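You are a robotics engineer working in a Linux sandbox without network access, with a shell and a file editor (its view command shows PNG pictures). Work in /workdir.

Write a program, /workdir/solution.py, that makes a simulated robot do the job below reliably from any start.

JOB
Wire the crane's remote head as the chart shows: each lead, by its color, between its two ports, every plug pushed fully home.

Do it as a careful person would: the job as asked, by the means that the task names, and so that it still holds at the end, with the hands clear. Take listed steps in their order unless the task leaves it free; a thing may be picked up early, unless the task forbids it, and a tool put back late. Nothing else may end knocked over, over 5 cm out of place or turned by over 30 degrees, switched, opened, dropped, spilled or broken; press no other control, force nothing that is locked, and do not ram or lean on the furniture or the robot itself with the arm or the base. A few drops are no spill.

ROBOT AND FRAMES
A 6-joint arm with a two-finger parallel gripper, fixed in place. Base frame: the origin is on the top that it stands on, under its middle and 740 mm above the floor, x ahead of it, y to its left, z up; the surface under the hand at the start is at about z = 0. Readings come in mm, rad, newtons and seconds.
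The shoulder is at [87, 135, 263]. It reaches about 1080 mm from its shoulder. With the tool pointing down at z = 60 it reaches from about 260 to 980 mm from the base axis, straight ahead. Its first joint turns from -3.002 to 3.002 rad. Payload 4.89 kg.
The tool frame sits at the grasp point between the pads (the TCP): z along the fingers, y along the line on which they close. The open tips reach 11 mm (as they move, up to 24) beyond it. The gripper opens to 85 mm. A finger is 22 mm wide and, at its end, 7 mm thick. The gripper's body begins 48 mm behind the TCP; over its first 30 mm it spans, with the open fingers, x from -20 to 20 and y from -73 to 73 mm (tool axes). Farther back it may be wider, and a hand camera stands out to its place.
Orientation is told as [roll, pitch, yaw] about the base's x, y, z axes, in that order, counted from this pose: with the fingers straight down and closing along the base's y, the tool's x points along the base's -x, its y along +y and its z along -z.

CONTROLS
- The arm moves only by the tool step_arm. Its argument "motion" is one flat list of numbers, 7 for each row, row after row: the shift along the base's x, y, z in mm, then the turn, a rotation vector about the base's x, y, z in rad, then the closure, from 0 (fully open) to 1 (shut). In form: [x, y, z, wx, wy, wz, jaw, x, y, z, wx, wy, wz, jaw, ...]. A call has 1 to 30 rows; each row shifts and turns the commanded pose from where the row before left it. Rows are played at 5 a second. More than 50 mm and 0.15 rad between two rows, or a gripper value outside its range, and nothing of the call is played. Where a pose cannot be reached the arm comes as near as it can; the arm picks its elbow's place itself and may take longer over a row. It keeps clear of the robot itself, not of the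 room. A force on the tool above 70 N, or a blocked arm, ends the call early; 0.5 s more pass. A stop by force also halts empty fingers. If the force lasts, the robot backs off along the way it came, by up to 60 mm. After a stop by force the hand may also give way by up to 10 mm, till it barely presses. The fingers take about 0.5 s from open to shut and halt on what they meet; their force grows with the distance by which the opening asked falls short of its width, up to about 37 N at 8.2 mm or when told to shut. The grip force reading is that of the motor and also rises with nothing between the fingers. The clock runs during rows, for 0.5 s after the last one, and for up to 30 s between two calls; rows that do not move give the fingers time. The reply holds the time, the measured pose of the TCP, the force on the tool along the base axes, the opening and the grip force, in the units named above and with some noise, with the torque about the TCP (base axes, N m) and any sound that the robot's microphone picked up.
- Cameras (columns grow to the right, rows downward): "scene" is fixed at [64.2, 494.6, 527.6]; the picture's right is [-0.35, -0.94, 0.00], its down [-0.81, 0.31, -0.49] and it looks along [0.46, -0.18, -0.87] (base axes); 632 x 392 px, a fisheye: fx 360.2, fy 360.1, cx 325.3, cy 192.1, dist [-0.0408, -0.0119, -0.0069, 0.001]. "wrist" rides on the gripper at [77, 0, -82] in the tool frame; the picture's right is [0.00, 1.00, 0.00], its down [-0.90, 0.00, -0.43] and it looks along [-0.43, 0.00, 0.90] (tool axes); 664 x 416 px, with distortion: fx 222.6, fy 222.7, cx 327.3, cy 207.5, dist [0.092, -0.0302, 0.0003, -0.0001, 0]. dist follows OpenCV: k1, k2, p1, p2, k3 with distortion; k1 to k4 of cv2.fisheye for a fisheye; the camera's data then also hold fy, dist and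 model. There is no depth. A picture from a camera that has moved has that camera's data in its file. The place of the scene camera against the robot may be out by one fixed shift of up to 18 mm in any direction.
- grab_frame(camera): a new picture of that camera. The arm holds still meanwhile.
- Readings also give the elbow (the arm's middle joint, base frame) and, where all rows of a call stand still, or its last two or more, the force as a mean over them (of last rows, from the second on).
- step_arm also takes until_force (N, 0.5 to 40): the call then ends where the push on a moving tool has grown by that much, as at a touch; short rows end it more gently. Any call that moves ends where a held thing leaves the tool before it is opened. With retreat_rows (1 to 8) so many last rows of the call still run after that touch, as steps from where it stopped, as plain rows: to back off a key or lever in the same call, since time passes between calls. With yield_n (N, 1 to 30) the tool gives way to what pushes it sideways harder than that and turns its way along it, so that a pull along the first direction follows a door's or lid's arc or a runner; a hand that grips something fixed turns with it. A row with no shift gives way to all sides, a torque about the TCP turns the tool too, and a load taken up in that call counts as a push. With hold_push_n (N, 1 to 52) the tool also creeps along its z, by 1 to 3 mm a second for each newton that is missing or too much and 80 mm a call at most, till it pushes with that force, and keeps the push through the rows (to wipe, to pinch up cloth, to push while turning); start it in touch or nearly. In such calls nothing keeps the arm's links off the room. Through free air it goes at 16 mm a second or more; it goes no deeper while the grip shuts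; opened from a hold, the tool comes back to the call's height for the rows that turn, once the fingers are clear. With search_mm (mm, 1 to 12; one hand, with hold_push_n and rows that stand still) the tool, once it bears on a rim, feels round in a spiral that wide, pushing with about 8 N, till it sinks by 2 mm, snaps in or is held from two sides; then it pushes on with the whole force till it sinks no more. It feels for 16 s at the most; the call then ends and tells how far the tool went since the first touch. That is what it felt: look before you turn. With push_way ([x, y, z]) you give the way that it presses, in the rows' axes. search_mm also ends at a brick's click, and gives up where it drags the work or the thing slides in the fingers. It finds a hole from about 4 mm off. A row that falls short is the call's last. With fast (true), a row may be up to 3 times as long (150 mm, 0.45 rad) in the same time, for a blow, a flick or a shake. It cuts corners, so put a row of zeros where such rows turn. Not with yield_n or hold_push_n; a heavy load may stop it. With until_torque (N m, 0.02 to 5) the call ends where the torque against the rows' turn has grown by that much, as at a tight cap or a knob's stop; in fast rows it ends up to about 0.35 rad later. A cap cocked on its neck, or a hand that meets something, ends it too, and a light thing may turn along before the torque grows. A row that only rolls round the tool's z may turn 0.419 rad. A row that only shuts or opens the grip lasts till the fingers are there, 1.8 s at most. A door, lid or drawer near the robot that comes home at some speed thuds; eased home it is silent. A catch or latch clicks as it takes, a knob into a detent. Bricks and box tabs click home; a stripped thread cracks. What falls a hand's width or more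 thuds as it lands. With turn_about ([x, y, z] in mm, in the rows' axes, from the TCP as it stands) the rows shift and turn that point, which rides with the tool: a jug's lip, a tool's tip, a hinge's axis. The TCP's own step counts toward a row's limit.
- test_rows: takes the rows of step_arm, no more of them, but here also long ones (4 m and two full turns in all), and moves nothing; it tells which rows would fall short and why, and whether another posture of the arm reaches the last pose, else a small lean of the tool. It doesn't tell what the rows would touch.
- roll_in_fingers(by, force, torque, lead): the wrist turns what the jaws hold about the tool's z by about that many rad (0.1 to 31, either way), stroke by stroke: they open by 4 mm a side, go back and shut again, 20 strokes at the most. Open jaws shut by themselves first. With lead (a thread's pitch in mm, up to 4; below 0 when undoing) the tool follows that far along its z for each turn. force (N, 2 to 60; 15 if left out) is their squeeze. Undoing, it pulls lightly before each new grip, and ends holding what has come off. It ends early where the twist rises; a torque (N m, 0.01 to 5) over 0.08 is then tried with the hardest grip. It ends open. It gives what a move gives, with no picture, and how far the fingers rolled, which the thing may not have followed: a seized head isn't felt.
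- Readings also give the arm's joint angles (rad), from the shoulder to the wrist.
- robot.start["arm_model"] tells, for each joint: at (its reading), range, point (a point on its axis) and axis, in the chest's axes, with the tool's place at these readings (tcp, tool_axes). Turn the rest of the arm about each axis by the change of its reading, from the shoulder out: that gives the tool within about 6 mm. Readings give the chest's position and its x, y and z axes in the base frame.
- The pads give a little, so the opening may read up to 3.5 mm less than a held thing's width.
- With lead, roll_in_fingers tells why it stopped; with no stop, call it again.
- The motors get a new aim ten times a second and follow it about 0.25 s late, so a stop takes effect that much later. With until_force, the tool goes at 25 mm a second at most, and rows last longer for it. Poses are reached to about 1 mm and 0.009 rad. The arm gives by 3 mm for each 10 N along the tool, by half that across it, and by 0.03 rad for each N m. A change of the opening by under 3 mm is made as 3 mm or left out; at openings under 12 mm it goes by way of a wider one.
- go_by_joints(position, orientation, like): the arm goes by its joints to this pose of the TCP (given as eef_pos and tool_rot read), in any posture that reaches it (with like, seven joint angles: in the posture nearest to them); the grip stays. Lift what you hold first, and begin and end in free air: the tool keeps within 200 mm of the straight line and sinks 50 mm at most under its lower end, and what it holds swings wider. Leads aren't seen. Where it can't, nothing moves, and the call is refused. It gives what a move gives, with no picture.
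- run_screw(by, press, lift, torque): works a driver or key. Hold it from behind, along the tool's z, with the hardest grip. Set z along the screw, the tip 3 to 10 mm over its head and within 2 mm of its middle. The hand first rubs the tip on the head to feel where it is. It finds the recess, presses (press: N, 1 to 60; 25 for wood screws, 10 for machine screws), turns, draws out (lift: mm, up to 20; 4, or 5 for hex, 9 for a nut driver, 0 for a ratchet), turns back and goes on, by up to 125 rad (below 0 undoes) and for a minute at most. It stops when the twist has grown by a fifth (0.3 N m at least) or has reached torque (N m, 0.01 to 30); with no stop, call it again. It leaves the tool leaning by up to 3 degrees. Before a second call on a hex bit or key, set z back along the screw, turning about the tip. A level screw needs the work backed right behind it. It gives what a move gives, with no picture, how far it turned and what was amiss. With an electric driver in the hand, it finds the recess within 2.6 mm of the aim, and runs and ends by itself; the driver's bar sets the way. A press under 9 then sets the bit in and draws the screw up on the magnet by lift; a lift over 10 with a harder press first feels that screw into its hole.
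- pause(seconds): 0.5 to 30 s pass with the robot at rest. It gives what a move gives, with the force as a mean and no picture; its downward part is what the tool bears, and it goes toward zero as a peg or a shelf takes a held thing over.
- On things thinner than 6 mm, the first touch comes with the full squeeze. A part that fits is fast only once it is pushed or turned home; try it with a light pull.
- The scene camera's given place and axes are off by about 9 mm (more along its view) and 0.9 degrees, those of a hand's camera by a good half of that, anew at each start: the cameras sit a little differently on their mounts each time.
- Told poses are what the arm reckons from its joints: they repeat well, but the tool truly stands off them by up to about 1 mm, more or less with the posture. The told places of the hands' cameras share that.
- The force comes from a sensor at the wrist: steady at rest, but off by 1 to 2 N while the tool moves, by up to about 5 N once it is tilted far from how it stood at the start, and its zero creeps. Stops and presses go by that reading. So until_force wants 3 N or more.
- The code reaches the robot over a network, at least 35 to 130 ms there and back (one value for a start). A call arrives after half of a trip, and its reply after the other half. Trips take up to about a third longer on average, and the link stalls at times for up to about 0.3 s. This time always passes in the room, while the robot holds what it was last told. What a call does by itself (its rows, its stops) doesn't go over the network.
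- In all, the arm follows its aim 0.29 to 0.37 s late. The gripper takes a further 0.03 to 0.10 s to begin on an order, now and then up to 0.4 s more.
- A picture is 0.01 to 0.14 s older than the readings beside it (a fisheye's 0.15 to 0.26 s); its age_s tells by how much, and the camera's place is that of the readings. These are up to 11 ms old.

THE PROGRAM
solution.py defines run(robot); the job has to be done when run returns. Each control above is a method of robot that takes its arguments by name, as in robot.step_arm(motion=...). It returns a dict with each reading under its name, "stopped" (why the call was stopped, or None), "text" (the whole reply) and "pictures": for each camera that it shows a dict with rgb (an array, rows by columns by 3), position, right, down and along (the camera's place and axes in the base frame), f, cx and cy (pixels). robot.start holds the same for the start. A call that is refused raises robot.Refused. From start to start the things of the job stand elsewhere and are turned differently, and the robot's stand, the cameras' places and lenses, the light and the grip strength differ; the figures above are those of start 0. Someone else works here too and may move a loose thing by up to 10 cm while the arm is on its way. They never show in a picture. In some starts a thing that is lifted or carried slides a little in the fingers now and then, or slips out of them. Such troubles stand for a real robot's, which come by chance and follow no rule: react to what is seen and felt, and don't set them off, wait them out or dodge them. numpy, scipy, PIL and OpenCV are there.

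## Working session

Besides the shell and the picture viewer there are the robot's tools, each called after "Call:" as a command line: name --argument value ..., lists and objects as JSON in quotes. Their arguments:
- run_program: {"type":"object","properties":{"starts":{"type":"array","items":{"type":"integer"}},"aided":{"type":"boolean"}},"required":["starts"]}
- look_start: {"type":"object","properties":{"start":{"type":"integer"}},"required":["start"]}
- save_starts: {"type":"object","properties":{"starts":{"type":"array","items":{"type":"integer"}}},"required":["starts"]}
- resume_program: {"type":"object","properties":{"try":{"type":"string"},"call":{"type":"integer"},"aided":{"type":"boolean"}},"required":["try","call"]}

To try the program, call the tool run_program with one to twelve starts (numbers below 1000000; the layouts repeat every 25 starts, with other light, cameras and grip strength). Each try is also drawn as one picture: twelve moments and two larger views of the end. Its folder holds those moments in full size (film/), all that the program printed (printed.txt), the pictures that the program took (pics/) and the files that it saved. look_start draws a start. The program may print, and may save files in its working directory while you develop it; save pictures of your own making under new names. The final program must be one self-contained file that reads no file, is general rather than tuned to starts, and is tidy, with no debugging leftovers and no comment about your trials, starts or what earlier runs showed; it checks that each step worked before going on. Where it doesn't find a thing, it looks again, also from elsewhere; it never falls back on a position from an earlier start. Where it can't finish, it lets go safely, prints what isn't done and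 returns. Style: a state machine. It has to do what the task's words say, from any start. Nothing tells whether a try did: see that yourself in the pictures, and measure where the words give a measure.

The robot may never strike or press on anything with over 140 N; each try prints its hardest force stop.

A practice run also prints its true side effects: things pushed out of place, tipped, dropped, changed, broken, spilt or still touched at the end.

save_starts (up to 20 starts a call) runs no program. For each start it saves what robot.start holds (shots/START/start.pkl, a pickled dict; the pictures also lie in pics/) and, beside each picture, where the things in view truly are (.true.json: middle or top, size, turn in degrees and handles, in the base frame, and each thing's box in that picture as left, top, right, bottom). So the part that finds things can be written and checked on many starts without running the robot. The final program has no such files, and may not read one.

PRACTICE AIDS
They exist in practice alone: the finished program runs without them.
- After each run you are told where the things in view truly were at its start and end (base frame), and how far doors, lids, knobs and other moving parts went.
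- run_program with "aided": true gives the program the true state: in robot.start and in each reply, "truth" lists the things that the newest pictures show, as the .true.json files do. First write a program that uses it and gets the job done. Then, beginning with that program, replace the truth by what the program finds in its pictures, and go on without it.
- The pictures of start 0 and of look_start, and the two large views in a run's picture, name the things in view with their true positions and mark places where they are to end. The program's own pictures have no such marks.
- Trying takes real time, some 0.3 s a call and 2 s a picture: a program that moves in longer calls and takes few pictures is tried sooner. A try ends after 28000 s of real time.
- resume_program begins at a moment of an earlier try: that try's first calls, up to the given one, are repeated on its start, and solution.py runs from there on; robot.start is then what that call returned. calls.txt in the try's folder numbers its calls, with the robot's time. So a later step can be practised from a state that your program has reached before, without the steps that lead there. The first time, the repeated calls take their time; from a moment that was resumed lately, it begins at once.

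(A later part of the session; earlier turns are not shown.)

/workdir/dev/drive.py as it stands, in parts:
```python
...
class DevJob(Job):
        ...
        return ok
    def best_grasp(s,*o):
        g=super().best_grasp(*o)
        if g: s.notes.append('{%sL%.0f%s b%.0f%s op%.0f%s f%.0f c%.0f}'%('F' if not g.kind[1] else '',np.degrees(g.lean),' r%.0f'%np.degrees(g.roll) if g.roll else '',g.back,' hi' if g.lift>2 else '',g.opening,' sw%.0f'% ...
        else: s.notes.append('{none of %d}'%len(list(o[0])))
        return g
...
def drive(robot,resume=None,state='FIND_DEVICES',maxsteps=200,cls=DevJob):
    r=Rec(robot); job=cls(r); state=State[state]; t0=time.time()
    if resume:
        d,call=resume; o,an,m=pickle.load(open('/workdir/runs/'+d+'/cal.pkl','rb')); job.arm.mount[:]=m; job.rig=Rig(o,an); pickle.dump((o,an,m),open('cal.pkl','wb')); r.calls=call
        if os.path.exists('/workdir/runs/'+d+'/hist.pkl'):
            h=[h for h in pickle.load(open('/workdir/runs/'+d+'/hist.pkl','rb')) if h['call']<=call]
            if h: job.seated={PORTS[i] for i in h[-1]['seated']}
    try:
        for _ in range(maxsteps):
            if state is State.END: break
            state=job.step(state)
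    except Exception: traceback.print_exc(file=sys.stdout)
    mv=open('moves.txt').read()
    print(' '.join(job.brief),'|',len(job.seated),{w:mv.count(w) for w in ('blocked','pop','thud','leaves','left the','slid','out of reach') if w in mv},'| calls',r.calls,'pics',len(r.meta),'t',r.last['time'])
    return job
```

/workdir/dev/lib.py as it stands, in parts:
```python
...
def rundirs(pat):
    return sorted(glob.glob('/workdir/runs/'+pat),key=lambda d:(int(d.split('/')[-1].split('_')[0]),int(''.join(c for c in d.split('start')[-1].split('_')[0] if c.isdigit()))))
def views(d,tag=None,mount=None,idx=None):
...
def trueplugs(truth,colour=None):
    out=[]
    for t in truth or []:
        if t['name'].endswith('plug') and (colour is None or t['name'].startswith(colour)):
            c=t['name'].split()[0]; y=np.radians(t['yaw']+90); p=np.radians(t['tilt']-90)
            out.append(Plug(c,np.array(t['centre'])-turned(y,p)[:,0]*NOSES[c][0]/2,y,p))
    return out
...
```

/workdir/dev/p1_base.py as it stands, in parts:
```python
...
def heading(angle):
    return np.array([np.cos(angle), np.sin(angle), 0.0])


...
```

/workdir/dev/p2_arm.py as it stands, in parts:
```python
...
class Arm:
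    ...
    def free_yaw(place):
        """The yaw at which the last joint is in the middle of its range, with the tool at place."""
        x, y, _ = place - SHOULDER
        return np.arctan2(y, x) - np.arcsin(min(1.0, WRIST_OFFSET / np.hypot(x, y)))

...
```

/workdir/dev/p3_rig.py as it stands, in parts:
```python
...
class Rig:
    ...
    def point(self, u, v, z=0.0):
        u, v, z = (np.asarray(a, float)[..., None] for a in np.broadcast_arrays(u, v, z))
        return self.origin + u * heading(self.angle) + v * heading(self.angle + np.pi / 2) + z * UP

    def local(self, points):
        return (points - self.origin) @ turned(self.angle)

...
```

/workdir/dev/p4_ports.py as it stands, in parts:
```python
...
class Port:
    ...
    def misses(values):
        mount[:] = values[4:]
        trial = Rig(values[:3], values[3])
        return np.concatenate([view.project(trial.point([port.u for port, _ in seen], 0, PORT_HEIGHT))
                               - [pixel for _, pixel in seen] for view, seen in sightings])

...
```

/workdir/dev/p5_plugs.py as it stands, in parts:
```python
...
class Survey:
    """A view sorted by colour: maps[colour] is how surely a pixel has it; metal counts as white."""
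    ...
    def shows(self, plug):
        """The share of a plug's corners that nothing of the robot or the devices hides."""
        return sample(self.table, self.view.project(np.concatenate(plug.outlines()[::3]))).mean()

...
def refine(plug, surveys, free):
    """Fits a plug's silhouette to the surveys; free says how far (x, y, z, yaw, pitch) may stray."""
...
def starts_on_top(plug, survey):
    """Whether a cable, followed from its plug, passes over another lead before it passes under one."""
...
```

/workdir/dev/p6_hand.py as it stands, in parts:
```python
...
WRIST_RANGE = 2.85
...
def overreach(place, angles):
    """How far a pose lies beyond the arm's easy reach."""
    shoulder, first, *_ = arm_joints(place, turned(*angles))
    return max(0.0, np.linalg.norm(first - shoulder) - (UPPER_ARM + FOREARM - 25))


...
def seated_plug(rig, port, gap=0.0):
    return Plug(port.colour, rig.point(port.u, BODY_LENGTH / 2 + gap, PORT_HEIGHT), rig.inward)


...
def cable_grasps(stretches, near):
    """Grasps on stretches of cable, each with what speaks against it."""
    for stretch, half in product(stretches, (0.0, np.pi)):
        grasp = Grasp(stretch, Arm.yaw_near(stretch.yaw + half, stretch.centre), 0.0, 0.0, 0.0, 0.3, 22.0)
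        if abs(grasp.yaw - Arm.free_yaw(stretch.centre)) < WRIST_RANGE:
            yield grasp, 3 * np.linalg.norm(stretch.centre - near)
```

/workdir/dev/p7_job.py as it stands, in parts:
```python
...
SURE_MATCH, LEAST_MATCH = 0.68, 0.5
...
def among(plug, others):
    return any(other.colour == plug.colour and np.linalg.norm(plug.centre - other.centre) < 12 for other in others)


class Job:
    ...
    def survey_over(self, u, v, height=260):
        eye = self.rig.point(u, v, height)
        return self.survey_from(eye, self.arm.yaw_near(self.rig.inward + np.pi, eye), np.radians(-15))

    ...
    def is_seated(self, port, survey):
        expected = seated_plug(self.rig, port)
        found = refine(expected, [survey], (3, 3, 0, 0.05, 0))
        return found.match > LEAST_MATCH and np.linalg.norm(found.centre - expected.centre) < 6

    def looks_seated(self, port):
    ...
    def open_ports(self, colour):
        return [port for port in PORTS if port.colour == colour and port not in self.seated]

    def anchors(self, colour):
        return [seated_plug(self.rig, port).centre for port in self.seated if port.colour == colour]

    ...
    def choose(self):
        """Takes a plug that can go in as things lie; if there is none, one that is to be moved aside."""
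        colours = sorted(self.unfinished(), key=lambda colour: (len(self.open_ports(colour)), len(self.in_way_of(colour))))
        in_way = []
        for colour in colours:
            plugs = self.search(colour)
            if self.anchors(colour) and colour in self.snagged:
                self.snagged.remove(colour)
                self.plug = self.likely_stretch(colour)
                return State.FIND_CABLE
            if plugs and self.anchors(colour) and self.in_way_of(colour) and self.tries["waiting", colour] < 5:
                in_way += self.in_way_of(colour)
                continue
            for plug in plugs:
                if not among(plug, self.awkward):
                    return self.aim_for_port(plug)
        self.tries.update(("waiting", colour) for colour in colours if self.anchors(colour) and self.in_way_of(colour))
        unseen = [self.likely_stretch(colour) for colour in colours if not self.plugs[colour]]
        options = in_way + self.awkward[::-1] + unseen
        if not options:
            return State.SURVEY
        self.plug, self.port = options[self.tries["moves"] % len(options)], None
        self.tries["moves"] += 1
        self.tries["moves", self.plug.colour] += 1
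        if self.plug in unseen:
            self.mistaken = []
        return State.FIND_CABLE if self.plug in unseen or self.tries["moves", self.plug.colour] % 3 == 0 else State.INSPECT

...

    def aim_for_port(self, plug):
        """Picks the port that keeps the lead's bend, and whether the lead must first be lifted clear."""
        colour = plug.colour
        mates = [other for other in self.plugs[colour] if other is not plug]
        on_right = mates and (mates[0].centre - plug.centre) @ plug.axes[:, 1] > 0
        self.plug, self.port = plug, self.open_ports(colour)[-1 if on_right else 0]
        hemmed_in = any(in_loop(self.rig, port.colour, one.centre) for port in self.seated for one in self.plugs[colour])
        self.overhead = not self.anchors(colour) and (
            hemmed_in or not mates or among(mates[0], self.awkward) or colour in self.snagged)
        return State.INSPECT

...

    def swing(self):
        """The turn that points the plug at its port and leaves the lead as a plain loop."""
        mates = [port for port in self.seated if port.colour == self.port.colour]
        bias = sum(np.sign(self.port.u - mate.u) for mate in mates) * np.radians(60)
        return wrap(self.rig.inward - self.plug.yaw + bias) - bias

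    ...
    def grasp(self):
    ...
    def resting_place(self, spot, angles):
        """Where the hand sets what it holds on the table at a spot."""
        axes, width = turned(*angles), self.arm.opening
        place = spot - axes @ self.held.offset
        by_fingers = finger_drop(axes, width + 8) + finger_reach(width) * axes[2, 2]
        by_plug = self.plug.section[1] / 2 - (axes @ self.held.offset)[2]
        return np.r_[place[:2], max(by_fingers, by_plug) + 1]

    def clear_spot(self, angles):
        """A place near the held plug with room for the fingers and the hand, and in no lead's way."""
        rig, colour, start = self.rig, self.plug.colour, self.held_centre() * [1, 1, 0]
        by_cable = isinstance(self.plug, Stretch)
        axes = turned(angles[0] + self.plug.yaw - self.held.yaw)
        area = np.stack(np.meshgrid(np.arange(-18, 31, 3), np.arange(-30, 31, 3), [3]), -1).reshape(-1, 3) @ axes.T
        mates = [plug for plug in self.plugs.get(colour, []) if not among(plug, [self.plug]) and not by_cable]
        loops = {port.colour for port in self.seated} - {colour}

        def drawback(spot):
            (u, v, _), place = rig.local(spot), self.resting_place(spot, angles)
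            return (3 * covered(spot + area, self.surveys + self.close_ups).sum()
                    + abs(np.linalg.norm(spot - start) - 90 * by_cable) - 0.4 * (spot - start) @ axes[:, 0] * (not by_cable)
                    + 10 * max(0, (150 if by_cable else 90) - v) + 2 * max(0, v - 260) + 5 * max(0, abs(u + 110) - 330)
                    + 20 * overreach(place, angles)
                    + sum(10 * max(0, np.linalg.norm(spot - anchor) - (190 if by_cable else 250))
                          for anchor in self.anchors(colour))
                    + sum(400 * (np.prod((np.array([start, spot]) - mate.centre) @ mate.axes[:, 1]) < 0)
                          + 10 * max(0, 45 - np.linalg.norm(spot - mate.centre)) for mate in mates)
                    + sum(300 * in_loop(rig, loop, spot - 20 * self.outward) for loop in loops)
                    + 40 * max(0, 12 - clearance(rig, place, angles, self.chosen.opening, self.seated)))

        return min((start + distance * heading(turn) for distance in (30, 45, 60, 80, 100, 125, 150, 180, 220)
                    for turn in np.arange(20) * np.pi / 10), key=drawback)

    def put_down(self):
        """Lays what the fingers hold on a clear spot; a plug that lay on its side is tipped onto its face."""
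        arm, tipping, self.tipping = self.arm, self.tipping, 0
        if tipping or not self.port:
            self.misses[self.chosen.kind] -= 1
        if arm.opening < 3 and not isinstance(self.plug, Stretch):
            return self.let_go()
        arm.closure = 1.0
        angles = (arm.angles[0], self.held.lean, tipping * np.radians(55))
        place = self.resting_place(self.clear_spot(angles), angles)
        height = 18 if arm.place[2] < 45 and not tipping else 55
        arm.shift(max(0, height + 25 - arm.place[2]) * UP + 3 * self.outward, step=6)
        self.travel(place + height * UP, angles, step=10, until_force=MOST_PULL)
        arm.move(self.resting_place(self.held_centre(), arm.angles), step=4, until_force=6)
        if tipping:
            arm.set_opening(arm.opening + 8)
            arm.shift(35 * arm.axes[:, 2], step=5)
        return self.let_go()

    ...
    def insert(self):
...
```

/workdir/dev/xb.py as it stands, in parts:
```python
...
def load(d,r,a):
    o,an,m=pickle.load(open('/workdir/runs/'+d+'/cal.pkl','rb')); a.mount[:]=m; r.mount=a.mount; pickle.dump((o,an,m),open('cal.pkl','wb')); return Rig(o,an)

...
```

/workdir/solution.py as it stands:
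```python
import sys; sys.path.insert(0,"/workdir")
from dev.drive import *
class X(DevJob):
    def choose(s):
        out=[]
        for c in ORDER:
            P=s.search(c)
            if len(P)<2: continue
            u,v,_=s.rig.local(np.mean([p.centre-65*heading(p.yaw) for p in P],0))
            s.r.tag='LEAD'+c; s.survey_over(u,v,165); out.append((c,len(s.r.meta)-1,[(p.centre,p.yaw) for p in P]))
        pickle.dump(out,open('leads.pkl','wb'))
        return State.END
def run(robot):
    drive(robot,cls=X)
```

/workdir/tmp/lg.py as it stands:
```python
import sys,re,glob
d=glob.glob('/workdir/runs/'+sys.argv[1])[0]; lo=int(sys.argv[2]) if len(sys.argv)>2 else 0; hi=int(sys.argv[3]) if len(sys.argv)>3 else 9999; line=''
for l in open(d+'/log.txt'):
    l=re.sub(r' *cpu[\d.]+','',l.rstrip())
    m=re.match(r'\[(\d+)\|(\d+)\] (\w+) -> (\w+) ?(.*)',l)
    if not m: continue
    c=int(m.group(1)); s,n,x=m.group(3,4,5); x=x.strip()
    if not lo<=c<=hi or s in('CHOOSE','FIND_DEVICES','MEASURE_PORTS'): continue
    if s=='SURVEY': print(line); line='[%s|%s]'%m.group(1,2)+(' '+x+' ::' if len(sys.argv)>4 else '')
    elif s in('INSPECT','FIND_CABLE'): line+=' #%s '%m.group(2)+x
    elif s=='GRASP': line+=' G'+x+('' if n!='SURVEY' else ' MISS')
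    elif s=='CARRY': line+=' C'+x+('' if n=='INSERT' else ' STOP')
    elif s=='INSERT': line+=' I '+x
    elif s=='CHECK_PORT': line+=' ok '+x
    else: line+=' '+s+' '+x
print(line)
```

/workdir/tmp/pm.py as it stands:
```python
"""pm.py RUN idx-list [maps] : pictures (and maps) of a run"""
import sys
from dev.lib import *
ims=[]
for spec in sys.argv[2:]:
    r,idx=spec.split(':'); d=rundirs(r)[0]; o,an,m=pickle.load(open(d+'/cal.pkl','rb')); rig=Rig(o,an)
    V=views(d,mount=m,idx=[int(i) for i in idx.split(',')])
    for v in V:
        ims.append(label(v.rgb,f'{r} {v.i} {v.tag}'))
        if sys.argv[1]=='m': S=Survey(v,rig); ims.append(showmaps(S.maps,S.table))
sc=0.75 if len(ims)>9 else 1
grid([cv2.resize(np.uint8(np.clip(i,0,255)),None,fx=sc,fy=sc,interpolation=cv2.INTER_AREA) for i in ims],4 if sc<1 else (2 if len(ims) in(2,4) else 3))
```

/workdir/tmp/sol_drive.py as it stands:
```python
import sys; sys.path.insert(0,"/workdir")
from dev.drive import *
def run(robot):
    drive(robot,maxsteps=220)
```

View /workdir/tmp/g.png

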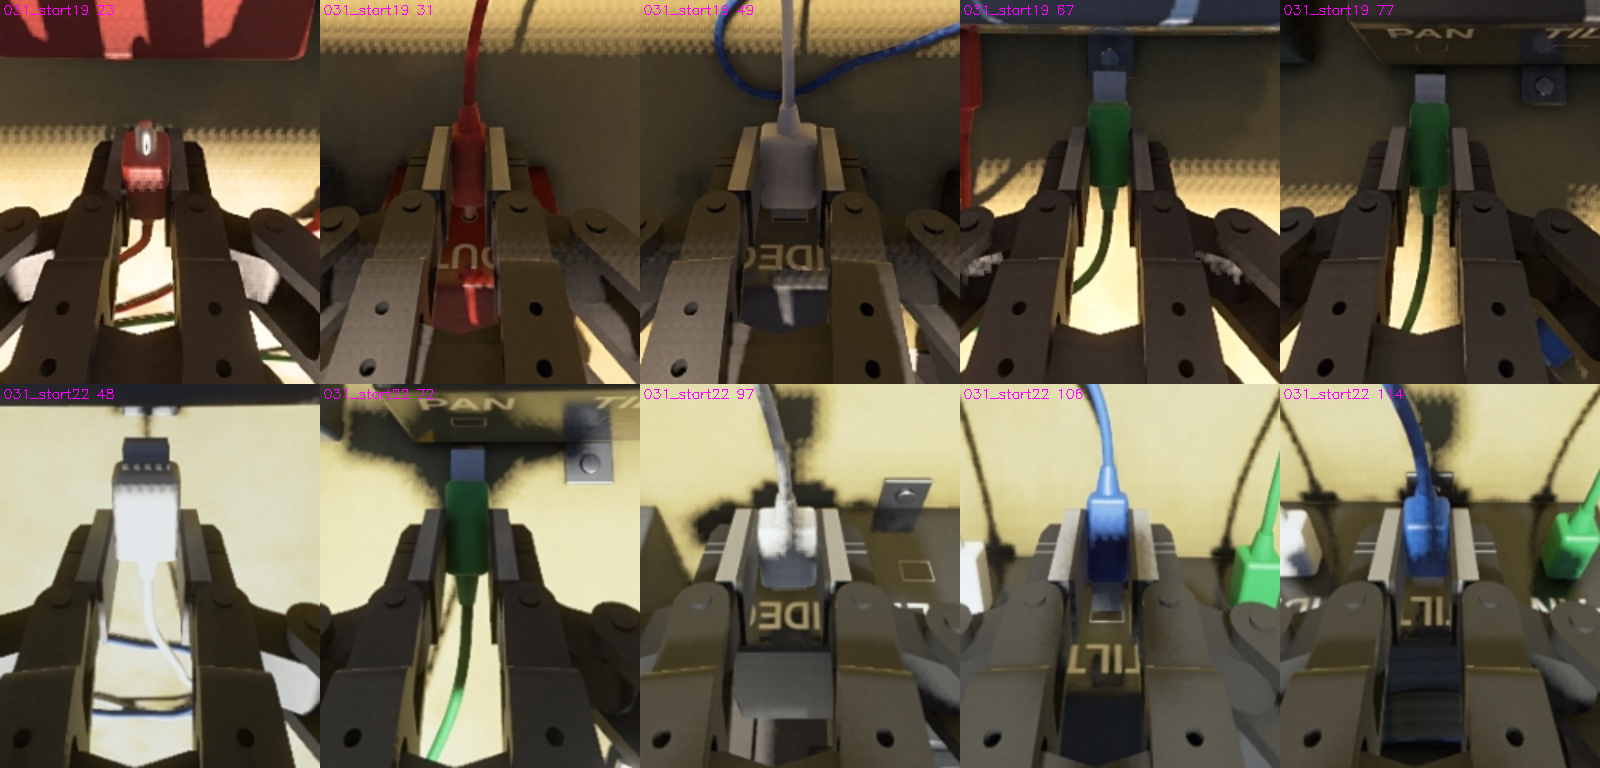

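```bash
cd /workdir && python - <<'E'
def sub(f,a,b,n=1):
    s=open(f).read(); assert s.count(a)>=1,(f,a); open(f,'w').write(s.replace(a,b,n))
J='dev/p7_job.py'
sub(J,'''            for plug in plugs:
                if not among(plug, self.awkward):
                    return self.aim_for_port(plug)
''','''            if handy := [plug for plug in plugs if not among(plug, self.awkward)]:
                hooked = len(handy) == 2 and self.is_hooked(*handy)
                return self.aim_for_port(handy[-1 if hooked else 0], hooked)
''')
sub(J,'''    def aim_for_port(self, plug):''','''    def is_hooked(self, inner, outer):
        """Whether a lead runs round another one so that only a lift by its outer plug draws it free."""
        u, v, _ = self.rig.local(np.mean([plug.centre - 65 * heading(plug.yaw) for plug in (inner, outer)], 0))
        survey = self.survey_over(u, v, 165)
        return starts_on_top(outer, survey) and not starts_on_top(inner, survey)

    def aim_for_port(self, plug, hooked):''')
sub(J,'            hemmed_in or not mates','            hooked or hemmed_in or not mates')
sub(J,'''    def swing(self):
        """The turn that points the plug at its port and leaves the lead as a plain loop."""
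        mates = [port for port in self.seated if port.colour == self.port.colour]
        bias = sum(np.sign(self.port.u - mate.u) for mate in mates) * np.radians(60)
''','''    def swing(self):
        """The turn that points the plug at its port and leaves the lead as a plain loop."""
        mates = [port for port in self.seated if port.colour == self.plug.colour]
        bias = sum(np.sign(self.open_ports(mate.colour)[0].u - mate.u) for mate in mates) * np.radians(60)
''')
sub(J,'''        loops = {port.colour for port in self.seated} - {colour}
''','''        loops = {port.colour for port in self.seated} - {colour}
        homeward = 0.5 * self.tries["laid", colour] * bool(self.anchors(colour) and not by_cable)
        home = rig.point(self.open_ports(colour)[0].u, 150)
''')
sub(J,'''                    + 20 * overreach(place, angles)
''','''                    + 20 * overreach(place, angles) + homeward * np.linalg.norm(spot - home)
''')
sub(J,'''        angles = (arm.angles[0], self.held.lean, tipping * np.radians(55))
        place = self.resting_place(self.clear_spot(angles), angles)
''','''        yaw, middle = arm.angles[0], arm.free_yaw(arm.place)
        if self.anchors(colour) and not by_cable:
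            yaw += np.clip(self.held.yaw + self.swing() - yaw, -0.8, 0.8)
        angles = (np.clip(yaw, middle - WRIST_RANGE, middle + WRIST_RANGE), self.held.lean, tipping * np.radians(55))
        place = self.resting_place(self.clear_spot(angles), angles)
        self.tries["laid", colour] += 1
''')
sub(J,'''        if tipping or not self.port:
            self.misses[self.chosen.kind] -= 1
        if arm.opening < 3 and not isinstance(self.plug, Stretch):
''','''        colour, by_cable = self.plug.colour, isinstance(self.plug, Stretch)
        if tipping or not self.port:
            self.misses[self.chosen.kind] -= 1
        if arm.opening < 3 and not by_cable:
''')
sub('dev/p6_hand.py','''        if abs(grasp.yaw - Arm.free_yaw(stretch.centre)) < WRIST_RANGE:
            yield grasp, 3 * np.linalg.norm(stretch.centre - near)''','''        distance = np.linalg.norm((stretch.centre - near)[:2])
        if abs(grasp.yaw - Arm.free_yaw(stretch.centre)) < WRIST_RANGE and distance > 35:
            yield grasp, 3 * distance''')
E
cat > tmp/se.py <<'E'
import sys; sys.path.insert(0,'/workdir')
from dev.lib import *
R=[]
for d in rundirs('031_*')+rundirs('029_*'):
    o,an,m=pickle.load(open(d+'/cal.pkl','rb')); rig=Rig(o,an); n=int(d.split('start')[-1])
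    for v in views(d,mount=m,tag='CHECK_'):
        s=None
        for p in PORTS:
            e=seated_plug(rig,p)
            if abs(rig.local(v.place)[0]-p.u)>100: continue
            T=[q for q in trueplugs(v.truth,p.colour) if np.linalg.norm(q.centre-e.centre)<3]
            s=s or Survey(v,rig); f=refine(e,[s],(3,3,0,.05,0))
            R.append((n,v.i,p.u,bool(T),f.match,*(rig.local(f.centre)-rig.local(e.centre))[:2],rig.local(v.place)[1],s.shows(e)))
R=np.array(R,float); S=R[R[:,3]==1]; np.set_printoptions(suppress=True,precision=2,linewidth=150)
print(len(S),np.percentile(S[:,4:],[0,1,5,50,95,99,100],axis=0)); print(S[(S[:,4]<.6)|(np.abs(S[:,5:7]).max(1)>3)][:20]); N=R[R[:,3]==0]; print(len(N),N[N[:,4]>.35][:10])
E
python tmp/se.py
```

```text
642 [[ 0.6  -2.92 -6.86 21.75  0.25]
 [ 0.67 -2.17 -4.87 21.91  0.25]
 [ 0.77 -1.19 -1.71 22.49  0.25]
 [ 0.89 -0.05 -0.3  25.84  0.25]
 [ 0.94  0.75  1.5  33.35  0.25]
 [ 0.94  1.17  3.4  34.27  0.25]
 [ 0.95  1.6   4.78 35.08  0.25]]
[[  18.     73.   -155.      1.      0.75    0.28   -3.15   25.76    0.25]
 [  21.     24.    165.      1.      0.78   -1.91   -3.81   22.8     0.25]
 [  21.     33.     60.      1.      0.64    0.92   -4.75   22.8     0.25]
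 [  21.     60.      0.      1.      0.73   -2.51   -5.49   22.98    0.25]
 [  21.     94.   -155.      1.      0.67    0.71   -5.64   22.1     0.25]
 [  21.    211.   -155.      1.      0.69    0.99   -6.86   22.88    0.25]
 [  21.    212.     60.      1.      0.71    0.35   -5.17   21.91    0.25]
 [  21.    213.   -155.      1.      0.67    0.94   -4.9    21.75    0.25]
 [  21.    214.      0.      1.      0.75   -2.39   -4.83   22.29    0.25]
 [  21.    215.     60.      1.      0.65    0.73   -5.11   22.02    0.25]
 [  21.    218.    165.      1.      0.8    -1.81   -4.13   23.33    0.25]
 [  21.    219.   -155.      1.      0.6     1.16   -6.38   23.84    0.25]
 [  13.     69.   -155.      1.      0.87    0.07    3.08   23.93    0.25]
 [  13.     69.   -215.      1.      0.82   -0.41    3.29   23.93    0.25]
 [  13.     92.   -215.      1.      0.67   -0.44    4.78   21.95    0.25]
 [  13.    304.   -215.      1.      0.85   -1.85    3.47   24.23    0.25]
 [  13.    306.   -215.      1.      0.66   -2.57    3.99   24.58    0.25]
 [  13.    308.      0.      1.      0.79    0.37    3.11   22.43    0.25]
 [  13.    310.   -155.      1.      0.87    0.29    3.09   24.17    0.25]
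 [  13.    310.   -215.      1.      0.84   -2.16    3.62   24.17    0.25]]
194 [[  20.     68.     60.      0.      0.91   -0.27   -0.51   31.57    0.25]
 [  20.     99.     60.      0.      0.93   -0.02   -0.26   30.6     0.25]
 [  20.    103.     60.      0.      0.92   -0.24   -0.3    31.02    0.25]
 [  20.    104.     60.      0.      0.93    0.01   -0.23   31.2     0.25]
 [  21.    210.   -275.      0.      0.81    5.26    0.13   22.74    0.25]
 [  21.    217.   -275.      0.      0.79    5.62   -0.08   22.39    0.25]
 [  21.    219.   -275.      0.      0.89    3.05    1.91   23.84    0.25]
 [  13.     92.   -275.      0.      0.91   -0.32    2.73   21.95    0.25]
 [  13.    303.   -275.      0.      0.72   -5.11    1.81   25.45    0.25]
 [  13.    306.   -275.      0.      0.72   -6.48    2.19   24.58    0.25]]
```

```bash
cd /workdir && python - <<'E'
def sub(f,a,b,n=1):
    s=open(f).read(); assert s.count(a)>=1,(f,a); open(f,'w').write(s.replace(a,b,n))
sub('dev/p7_job.py','''        expected = seated_plug(self.rig, port)
        found = refine(expected, [survey], (3, 3, 0, 0.05, 0))
        return found.match > LEAST_MATCH and np.linalg.norm(found.centre - expected.centre) < 6
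''','''        found = refine(seated_plug(self.rig, port), [survey], (3, 3, 0, 0.05, 0))
        u, v, _ = self.rig.local(found.centre)
        return found.match > LEAST_MATCH and abs(u - port.u) < 6 and -10 < v - BODY_LENGTH / 2 < 5
''')
sub('dev/drive.py','''    def best_grasp(s,*o):''','''    def is_hooked(s,*a):
        o=super().is_hooked(*a)
        if o: s.brief.append('hook')
        return o
    def best_grasp(s,*o):''')
sub('dev/drive.py',"    print(' '.join(job.brief),'|',len(job.seated),{w:mv.count(w) for w in ('blocked','pop','thud','leaves','left the','slid','out of reach') if w in mv},'| calls',r.calls,'pics',len(r.meta),'t',r.last['time'])","    print(' '.join(job.brief),'|',len(job.seated),{w:mv.count(w) for w in ('blocked','pop','thud','left the') if w in mv})")
E
cp tmp/sol_drive.py solution.py
```

```text
(no output)
```

Call:
run_program --starts '[38,46,63,71,30,32,33,35]' --aided true

```text
start 38: the program ran to its end; ended at 935 s after 570 calls; force stops 0; side effects: none; picture: runs/033_start38/film.png
truly, at the start (base frame, mm): red lead middle [330.0, -723.0, 3.0]; red plug middle [362.0, -613.0, 7.0], turned -3.0 degrees; red plug middle [310.0, -610.0, 7.0], turned -3.0 degrees; green lead middle [520.0, -769.0, 3.0]; green plug middle [493.0, -640.0, 7.0], turned 23.0 degrees; green plug middle [445.0, -661.0, 7.0], turned 23.0 degrees; blue lead middle [393.0, -356.0, 4.0]; blue plug middle [362.0, -477.0, 7.0], turned 150.0 degrees; blue plug middle [323.0, -471.0, 7.0], turned 160.0 degrees; white lead middle [433.0, -450.0, 5.0]; white plug middle [467.0, -565.0, 7.0], turned -175.0 degrees; white plug middle [415.0, -557.0, 7.0], turned -173.0 degrees; wiring chart middle [-19.0, -570.0, 183.0], turned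 90.0 degrees
truly, at the end (base frame, mm): red lead middle [350.0, -802.0, 21.0]; red plug middle [241.0, -750.0, 40.0], turned 90.0 degrees; red plug middle [241.0, -855.0, 39.0], turned 90.0 degrees; green lead middle [361.0, -615.0, 18.0]; green plug middle [239.0, -535.0, 40.0], turned 90.0 degrees; green plug middle [239.0, -690.0, 40.0], turned 90.0 degrees; blue lead middle [332.0, -564.0, 23.0]; blue plug middle [240.0, -630.0, 41.0], turned -90.0 degrees; blue plug middle [239.0, -475.0, 40.0], turned 90.0 degrees; white lead middle [346.0, -369.0, 24.0]; white plug middle [241.0, -415.0, 40.0], turned 90.0 degrees; white plug middle [241.0, -300.0, 40.0], turned 90.0 degrees; wiring chart middle [-19.0, -570.0, 183.0], turned 90.0 degrees
R R W G G B^ b:POPPED rock B hook rock w:noins W^ W | 8 {'pop': 1}

start 46: the program ran to its end; ended at 718 s after 453 calls; force stops 0; side effects: none; picture: runs/033_start46/film.png
truly, at the start (base frame, mm): red lead middle [767.0, 287.0, 3.0]; red plug middle [664.0, 335.0, 7.0], turned 75.0 degrees; red plug middle [650.0, 285.0, 7.0], turned 75.0 degrees; green lead middle [691.0, 365.0, 3.0]; green plug middle [586.0, 436.0, 7.0], turned 59.0 degrees; green plug middle [560.0, 391.0, 7.0], turned 59.0 degrees; blue lead middle [291.0, 346.0, 4.0]; blue plug middle [374.0, 446.0, 7.0], turned -55.0 degrees; blue plug middle [409.0, 407.0, 7.0], turned -50.0 degrees; white lead middle [264.0, 309.0, 6.0]; white plug middle [378.0, 339.0, 7.0], turned -84.0 degrees; white plug middle [373.0, 286.0, 7.0], turned -86.0 degrees; wiring chart middle [520.0, -19.0, 183.0], turned 180.0 degrees
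truly, at the end (base frame, mm): red lead middle [749.0, 350.0, 22.0]; red plug middle [700.0, 241.0, 40.0], turned -180.0 degrees; red plug middle [805.0, 241.0, 40.0], turned 180.0 degrees; green lead middle [555.0, 361.0, 20.0]; green plug middle [485.0, 240.0, 40.0], turned 180.0 degrees; green plug middle [640.0, 240.0, 40.0], turned -180.0 degrees; blue lead middle [505.0, 363.0, 20.0]; blue plug middle [579.0, 241.0, 40.0], turned -177.0 degrees; blue plug middle [425.0, 239.0, 40.0], turned 180.0 degrees; white lead middle [309.0, 349.0, 19.0]; white plug middle [365.0, 242.0, 39.0], turned 179.0 degrees; white plug middle [250.0, 242.0, 40.0], turned 179.0 degrees; wiring chart middle [520.0, -19.0, 183.0], turned 180.0 degrees
R R hook srch W^ W G G hook B^ b:tug b:mv b:tug b:mv B | 8 {}

start 63: the program ran to its end; ended at 575 s after 377 calls; force stops 0; side effects: none; picture: runs/033_start63/film.png
truly, at the start (base frame, mm): red lead middle [330.0, -723.0, 3.0]; red plug middle [362.0, -613.0, 7.0], turned -3.0 degrees; red plug middle [310.0, -610.0, 7.0], turned -3.0 degrees; green lead middle [520.0, -769.0, 3.0]; green plug middle [493.0, -640.0, 7.0], turned 23.0 degrees; green plug middle [445.0, -661.0, 7.0], turned 23.0 degrees; blue lead middle [393.0, -356.0, 4.0]; blue plug middle [362.0, -477.0, 7.0], turned 150.0 degrees; blue plug middle [323.0, -471.0, 7.0], turned 160.0 degrees; white lead middle [433.0, -450.0, 5.0]; white plug middle [467.0, -565.0, 7.0], turned -175.0 degrees; white plug middle [415.0, -557.0, 7.0], turned -173.0 degrees
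truly, at the end (base frame, mm): red lead middle [350.0, -802.0, 22.0]; red plug middle [241.0, -750.0, 40.0], turned 90.0 degrees; red plug middle [241.0, -855.0, 40.0], turned 90.0 degrees; green lead middle [362.0, -614.0, 21.0]; green plug middle [239.0, -535.0, 40.0], turned 90.0 degrees; green plug middle [239.0, -690.0, 40.0], turned 90.0 degrees; blue lead middle [361.0, -552.0, 20.0]; blue plug middle [239.0, -630.0, 40.0], turned 90.0 degrees; blue plug middle [239.0, -475.0, 40.0], turned 90.0 degrees; white lead middle [348.0, -359.0, 20.0]; white plug middle [241.0, -415.0, 40.0], turned 90.0 degrees; white plug middle [241.0, -300.0, 40.0], turned 90.0 degrees
R R hook W^ W B B G G | 8 {}

start 71: the program ran to its end; ended at 794 s after 479 calls; force stops 0; side effects: none; picture: runs/033_start71/film.png
truly, at the start (base frame, mm): red lead middle [767.0, 287.0, 3.0]; red plug middle [664.0, 335.0, 7.0], turned 75.0 degrees; red plug middle [650.0, 285.0, 7.0], turned 75.0 degrees; green lead middle [691.0, 365.0, 3.0]; green plug middle [586.0, 436.0, 7.0], turned 59.0 degrees; green plug middle [560.0, 391.0, 7.0], turned 59.0 degrees; blue lead middle [291.0, 346.0, 4.0]; blue plug middle [374.0, 446.0, 7.0], turned -55.0 degrees; blue plug middle [409.0, 407.0, 7.0], turned -50.0 degrees; white lead middle [264.0, 309.0, 6.0]; white plug middle [378.0, 339.0, 7.0], turned -84.0 degrees; white plug middle [373.0, 286.0, 7.0], turned -86.0 degrees
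truly, at the end (base frame, mm): red lead middle [748.0, 350.0, 22.0]; red plug middle [700.0, 241.0, 40.0], turned 180.0 degrees; red plug middle [805.0, 241.0, 40.0], turned -180.0 degrees; green lead middle [556.0, 361.0, 19.0]; green plug middle [485.0, 240.0, 40.0], turned 180.0 degrees; green plug middle [640.0, 240.0, 40.0], turned -180.0 degrees; blue lead middle [502.0, 363.0, 20.0]; blue plug middle [579.0, 241.0, 40.0], turned -177.0 degrees; blue plug middle [425.0, 240.0, 40.0], turned 180.0 degrees; white lead middle [309.0, 349.0, 18.0]; white plug middle [365.0, 242.0, 40.0], turned 180.0 degrees; white plug middle [250.0, 243.0, 39.0], turned 179.0 degrees; wiring chart middle [520.0, -19.0, 183.0], turned 180.0 degrees
R R hook W^ srch rock W G G b:? B^ b:tug b:mv b:tug b:mv B | 8 {}

start 30: the program ran to its end; ended at 586 s after 395 calls; force stops 0; side effects: none; picture: runs/033_start30/film.png
truly, at the start (base frame, mm): red lead middle [679.0, 344.0, 4.0]; red plug middle [563.0, 357.0, 7.0], turned 95.0 degrees; red plug middle [571.0, 306.0, 7.0], turned 96.0 degrees; green lead middle [671.0, 359.0, 4.0]; green plug middle [581.0, 452.0, 7.0], turned 61.0 degrees; green plug middle [549.0, 409.0, 7.0], turned 53.0 degrees; blue lead middle [252.0, 334.0, 3.0]; blue plug middle [341.0, 430.0, 7.0], turned -54.0 degrees; blue plug middle [371.0, 388.0, 7.0], turned -54.0 degrees; white lead middle [347.0, 342.0, 4.0]; white plug middle [462.0, 363.0, 7.0], turned -98.0 degrees; white plug middle [455.0, 312.0, 7.0], turned -98.0 degrees
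truly, at the end (base frame, mm): red lead middle [752.0, 350.0, 21.0]; red plug middle [700.0, 241.0, 40.0], turned 180.0 degrees; red plug middle [805.0, 242.0, 39.0], turned -180.0 degrees; green lead middle [565.0, 362.0, 18.0]; green plug middle [485.0, 239.0, 40.0], turned 180.0 degrees; green plug middle [640.0, 240.0, 40.0], turned -180.0 degrees; blue lead middle [517.0, 341.0, 28.0]; blue plug middle [580.0, 240.0, 40.0], turned 0.0 degrees; blue plug middle [425.0, 240.0, 40.0], turned 180.0 degrees; white lead middle [301.0, 349.0, 20.0]; white plug middle [365.0, 242.0, 40.0], turned -180.0 degrees; white plug middle [250.0, 242.0, 39.0], turned 180.0 degrees; wiring chart middle [520.0, -19.0, 183.0], turned 180.0 degrees
R R W G G B^ w:miss W srch B | 8 {}

start 32: the program ran to its end; ended at 584 s after 372 calls; force stops 0; side effects: none; picture: runs/033_start32/film.png
truly, at the start (base frame, mm): red lead middle [328.0, -823.0, 4.0]; red plug middle [375.0, -717.0, 7.0], turned -15.0 degrees; red plug middle [327.0, -710.0, 7.0], turned -13.0 degrees; green lead middle [370.0, -813.0, 4.0]; green plug middle [472.0, -736.0, 7.0], turned -39.0 degrees; green plug middle [435.0, -694.0, 7.0], turned -36.0 degrees; blue lead middle [460.0, -382.0, 3.0]; blue plug middle [403.0, -501.0, 7.0], turned 142.0 degrees; blue plug middle [361.0, -469.0, 7.0], turned 142.0 degrees; white lead middle [296.0, -454.0, 3.0]; white plug middle [351.0, -555.0, 7.0], turned -165.0 degrees; white plug middle [301.0, -569.0, 7.0], turned -165.0 degrees
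truly, at the end (base frame, mm): red lead middle [349.0, -801.0, 20.0]; red plug middle [241.0, -750.0, 40.0], turned 90.0 degrees; red plug middle [241.0, -855.0, 40.0], turned 90.0 degrees; green lead middle [361.0, -619.0, 18.0]; green plug middle [239.0, -535.0, 40.0], turned 90.0 degrees; green plug middle [239.0, -690.0, 40.0], turned 90.0 degrees; blue lead middle [362.0, -551.0, 21.0]; blue plug middle [239.0, -630.0, 40.0], turned 90.0 degrees; blue plug middle [239.0, -475.0, 40.0], turned 90.0 degrees; white lead middle [349.0, -357.0, 21.0]; white plug middle [241.0, -415.0, 40.0], turned 90.0 degrees; white plug middle [241.0, -300.0, 40.0], turned 90.0 degrees; wiring chart middle [-19.0, -570.0, 183.0], turned 90.0 degrees
hook R^ R W W G G B B | 8 {}

start 33: the program ran to its end; ended at 610 s after 379 calls; force stops 0; side effects: none; picture: runs/033_start33/film.png
truly, at the start (base frame, mm): red lead middle [385.0, -827.0, 3.0]; red plug middle [364.0, -713.0, 7.0], turned 23.0 degrees; red plug middle [316.0, -734.0, 7.0], turned 23.0 degrees; green lead middle [275.0, -685.0, 5.0]; green plug middle [340.0, -577.0, 7.0], turned -28.0 degrees; green plug middle [294.0, -553.0, 7.0], turned -28.0 degrees; blue lead middle [404.0, -417.0, 4.0]; blue plug middle [499.0, -507.0, 7.0], turned -145.0 degrees; blue plug middle [456.0, -538.0, 7.0], turned -146.0 degrees; white lead middle [355.0, -377.0, 4.0]; white plug middle [344.0, -492.0, 7.0], turned 163.0 degrees; white plug middle [295.0, -475.0, 7.0], turned 161.0 degrees
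truly, at the end (base frame, mm): red lead middle [350.0, -802.0, 22.0]; red plug middle [241.0, -750.0, 40.0], turned 90.0 degrees; red plug middle [241.0, -855.0, 40.0], turned 90.0 degrees; green lead middle [362.0, -609.0, 21.0]; green plug middle [239.0, -535.0, 40.0], turned 90.0 degrees; green plug middle [239.0, -690.0, 40.0], turned 90.0 degrees; blue lead middle [362.0, -551.0, 21.0]; blue plug middle [239.0, -630.0, 40.0], turned 90.0 degrees; blue plug middle [239.0, -475.0, 40.0], turned 90.0 degrees; white lead middle [348.0, -358.0, 19.0]; white plug middle [241.0, -415.0, 40.0], turned 90.0 degrees; white plug middle [241.0, -300.0, 40.0], turned 90.0 degrees; wiring chart middle [-24.0, -585.0, 183.0], turned 90.0 degrees
R R hook W^ W srch G G B B | 8 {}

start 35: the program ran to its end; ended at 773 s after 474 calls; force stops 0; side effects: none; picture: runs/033_start35/film.png
truly, at the start (base frame, mm): red lead middle [292.0, -830.0, 3.0]; red plug middle [363.0, -744.0, 7.0], turned -33.0 degrees; red plug middle [319.0, -716.0, 7.0], turned -33.0 degrees; green lead middle [349.0, -708.0, 7.0]; green plug middle [333.0, -639.0, 7.0], turned -28.0 degrees; green plug middle [287.0, -614.0, 7.0], turned -28.0 degrees; blue lead middle [448.0, -297.0, 3.0]; blue plug middle [449.0, -429.0, 7.0], turned 169.0 degrees; blue plug middle [398.0, -419.0, 7.0], turned 169.0 degrees; white lead middle [387.0, -459.0, 3.0]; white plug middle [358.0, -570.0, 6.0], turned 152.0 degrees; white plug middle [312.0, -545.0, 6.0], turned 152.0 degrees; wiring chart middle [-17.0, -544.0, 183.0], turned 88.0 degrees
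truly, at the end (base frame, mm): red lead middle [346.0, -807.0, 23.0]; red plug middle [240.0, -750.0, 40.0], turned 90.0 degrees; red plug middle [241.0, -855.0, 40.0], turned 90.0 degrees; green lead middle [350.0, -584.0, 26.0]; green plug middle [239.0, -535.0, 40.0], turned 90.0 degrees; green plug middle [239.0, -690.0, 40.0], turned 89.0 degrees; blue lead middle [347.0, -514.0, 24.0]; blue plug middle [239.0, -629.0, 40.0], turned 90.0 degrees; blue plug middle [238.0, -474.0, 40.0], turned 90.0 degrees; white lead middle [344.0, -376.0, 20.0]; white plug middle [240.0, -415.0, 40.0], turned 90.0 degrees; white plug middle [240.0, -300.0, 40.0], turned 90.0 degrees; wiring chart middle [-17.0, -544.0, 183.0], turned 88.0 degrees
R R W rock G srch rock B^ srch w:noins srch rock w:noins W G B | 8 {'left the': 2}
```

```bash
cd /workdir && for s in 38 46 71 30 35; do echo "== $s"; python tmp/lg.py 033_start$s 100 9999 v | cut -c1-400 | grep -v "^$" | grep -E "HIGH|PUT_DOWN|MISS|none|CHECK_ALL  SURVEY|srch| r[0-9-]" ; done; python - <<'E'
import pickle
m=pickle.load(open('/workdir/runs/033_start33/meta.pkl','rb')); last=None
for i,x in enumerate(m):
    for t in x['truth'] or []:
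        if 'chart' in t['name'] and t['centre']!=last: last=t['centre']; print(i,x['tag'],last)
E
```

```text
== 38
[245|70] B(-280,89) B(-320,105) :: #78 B(-279,90,7) h76 m0.78 ERR(-3,-0,0) dy-2 tp0 >-215 HIGH {L0 b4 op30 sw-76 f66 c21} Gw15.2 C(2.8,0.1,0.2) p0 I 2.5:10S ok 
[316|94]  :: #103 B(-213,372,9) h131 m0.71 p-13 ERR(14,1,2) dy179 tp-9 >-60 {L20 b2 op30 sw-131 f70 c128} Gw15.2 C(10.9,-0.4,0.6) p6 y-179 I 10.4:1 10.1:7 9.5:14(-1,-6) 9.3:19(-0,-6) r5.1 r1.8 r0.4 r-3.3S r-3.3 ok 
[371|109]  :: #118 W(82,270,3) h143 m0.77 p-8 ERR(4,-1,-4) dy1 tp0 >-390 HIGH {L0 b4 op36 sw-143 f0 c110} Gw20.8 C(-3.7,-0.6,0.3) p8 I -0.3:14(2,-5) -2.6:14(1,-5) -4.5:14(2,-5) -8.3:12(2,-5) r-7.5 r-8.0 r-8.5 r-8.2 r-7.7 r-8.2 r-8.5 r-8.4 r-7.9 r-8.7 r-8.4 r-8.7 PUT_DOWN to(-343,92)
[441|123] W(-343,104) :: #132 W(-342,104,6) h-7 m0.91 >-275 HIGH {L20 b2 op36 sw7 f0 c56} Gw20.8 C(-0.5,0.4,0.1) p0 I -1.3:10S ok 
== 46
[115|35] W(-273,54) W(-267,108) G(-75,157) G(-48,201) B(-237,171) B(-273,211) :: #39 W(-267,108,6) h96 m0.91 >-275 HIGH {L0 r7 b4 op36 sw-96 f69 c22} Gw22.0 C(0.8,0.1,-1.1) p0 I 10.7:-0 8.3:3 7.0:5 6.9:11 srch2.3 -6.0:14S ok 
[277|73] B(-302,161) B(-272,209) :: #77 B(-271,210,7) h138 m0.84 >-60 HIGH {L0 b4 op30 sw-138 f0 c51} Gw15.2 C(0.8,0.2,-0.2) p0 I 1.2:17 ok 
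[320|83]  :: #92 Bc(-60,107,22) h175 >aside {L0 b0 op22 f0 c35} Gw2.9 PUT_DOWN to(-202,153)
[355|95]  :: #104 Bc(-43,249,2) h-147 >aside {L0 b0 op22 f0 c99} Gw3.2 PUT_DOWN to(38,190)
== 71
[115|35] W(-272,54) W(-267,108) G(-75,157) G(-48,201) B(-237,172) B(-273,212) :: #39 W(-267,109,6) h95 m0.87 >-275 HIGH {L0 b1 hi op36 sw-95 f66 c29} Gw21.1 C(-0.5,-0.2,-1.6) p7 I -0.6:13 ok 
[159|45] G(-75,157) G(-48,201) B(-231,173) B(-270,210) :: #51 W(-196,365,6) h176 m0.85 >-390 {FL-33 b0 op36 sw184 f0 c35} Gw20.7 C(2.2,0.1,-1.1) p7 I 10.7:0 10.3:6 10.2:12 srch3.9 2.2:14(-4,1) -0.1:15(-4,1) -2.1:15(-4,2) -5.0:15 r-6.2 r-6.8 r-8.0S r-8.1 ok 
[290|76] B(-299,157) B(-274,210) :: #80 B(-296,156,12) h-163 m0.77 p10 >-60 HIGH {none of 296} #83 B(-273,210,7) h138 m0.87 >-60 HIGH {L0 b4 op30 sw-138 f0 c52} Gw15.2 C(-0.2,0.5,-1.3) p-3 I 0.3:12S ok 
[339|89]  :: #98 Bc(-57,110,22) h170 >aside {L0 b0 op22 f0 c33} Gw2.7 PUT_DOWN to(-200,156)
[374|101]  :: #110 Bc(-25,228,2) h-173 >aside {L0 b0 op22 f0 c73} Gw3.5 PUT_DOWN to(23,193)
== 30
[226|64] W(-252,121) B(-281,161) B(-320,222) :: #68 B(-280,161,7) h92 m0.81 >-215 HIGH {FL-33 b8 hi op30 sw-92 f67 c24} Gw14.8 C(1.0,-0.0,0.4) p0 I 1.9:16 ok 
[270|74] W(-248,121) B(-414,212) :: #77 W(-248,121,7) h46 m0.75 >-275 {L0 r-13 b4 op36 sw-46 f11 c37} Gw35.5 MISS
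[331|90] B(-390,181) :: #93 B(-389,180,7) h-58 m0.85 ERR(14,-2,0) dy179 tp0 >-60 {FL-33 r13 b-3 op24 sw58 f182 c66} Gw16.0 C(14.4,1.1,-1.1) p-1 y-179 I 14.3:2 14.0:8 12.9:9 12.9:17 srch7.2 2.4:14S ok 
== 35
[151|45] W(-146,130) G(-69,54) G(-37,93) B(-291,167) B(-268,223) :: #49 G(-68,53,6) h-117 m0.86 p-5 ERR(-2,1,-1) dy1 tp0 >0 {FL0 r-7 b4 op24 sw117 f0 c3} Gw15.2 C(2.3,0.3,0.7) p4 I 9.1:7(2,-5) 8.7:12 7.5:16 6.3:20 r2.6S r2.6 ok 
[194|55] W(-145,130) G(-94,114) B(-292,167) B(-269,224) :: #59 B(-291,167,7) h80 m0.77 >-215 HIGH {L20 r-13 b2 op30 sw-80 f41 c78} Gw16.1 C(0.9,1.3,-1.5) p0 I 15.0:0 13.5:3 13.4:11 srch5.2 5.2:6 5.1:12 4.9:20 r4.6 r0.6S r0.1 ok 
[243|65] W(-150,129) G(-92,114) B(-246,281) :: #68 W(-152,130,7) h78 m0.82 >-275 {L0 r-7 b1 hi op36 sw-78 f127 c38} Gw21.1 C(0.4,1.1,-0.9) p0 I 10.9:0 9.3:5 9.4:11 srch7.1 6.8:9 6.6:15 PUT_DOWN to(-289,89)
[282|73] W(-282,85) G(-92,114) B(-278,267) :: #76 W(-282,85,7) h30 m0.84 >-275 {FL-33 r-13 b8 op36 sw-30 f108 c22} Gw21.7 C(0.1,-1.8,-2.0) p0 y-6 I 10.6:0 9.6:6 9.6:13 srch-13.3 -14.1:5 r-13.1 r-14.4 r-15.1 r-13.7 r-12.6 r-13.6 r-15.1 r-13.9 r-12.4 r-13.8 r-15.2 r-13.6 PUT_DOWN 
6 MEASURE_PORTS [-24.0, -585.0, 183.0]
```

```bash
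cd /workdir && python tmp/lg.py 033_start38 100 9999 v | cut -c1-130; python tmp/pm.py p 033_start38:35,45,71,95,110,111 033_start46:46,74,84,85,96,97
```

```text
 ok 
[113|35] G(-20,218) G(-39,267) B(-226,95) B(-221,135) :: #45 W(-137,185,7) h96 m0.81 p-1 >-390 {L0 b4 op36 sw-96 f0 c40} Gw21.2 C(
[165|51] W(-210,222) G(-20,218) G(-40,266) B(-279,89) B(-318,105) :: #55 G(-23,218,7) h-66 m0.71 >0 {FL-18 b2 op30 sw66 f0 c113} G
[207|61] W(-209,222) G(-53,266) B(-280,89) B(-319,105) :: #64 G(-54,266,7) h-107 m0.86 >-155 {FL-33 b0 op30 sw107 f0 c107} Gw14.8 
[245|70] B(-280,89) B(-320,105) :: #78 B(-279,90,7) h76 m0.78 ERR(-3,-0,0) dy-2 tp0 >-215 HIGH {L0 b4 op30 sw-76 f66 c21} Gw15.2 C
[296|84]  :: CHECK_ALL seated?-390 False m0.00(9,-7,0) true(41,407,-33) seated?-390 False m0.01(-12,-8,0) true(41,407,-33)
[316|94]  :: #103 B(-213,372,9) h131 m0.71 p-13 ERR(14,1,2) dy179 tp-9 >-60 {L20 b2 op30 sw-131 f70 c128} Gw15.2 C(10.9,-0.4,0.6) 
[371|109]  :: #118 W(82,270,3) h143 m0.77 p-8 ERR(4,-1,-4) dy1 tp0 >-390 HIGH {L0 b4 op36 sw-143 f0 c110} Gw20.8 C(-3.7,-0.6,0.3) 
[441|123] W(-343,104) :: #132 W(-342,104,6) h-7 m0.91 >-275 HIGH {L20 b2 op36 sw7 f0 c56} Gw20.8 C(-0.5,0.4,0.1) p0 I -1.3:10S ok 
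[496|138]  :: #147 W(-304,380,6) h176 m0.77 ERR(0,1,-0) dy-5 tp0 >-390 {FL-33 b0 op36 sw184 f0 c49} Gw21.2 C(0.1,-0.3,-0.2) p0 I -
[546|153]  :: CHECK_ALL  FINISH 
```

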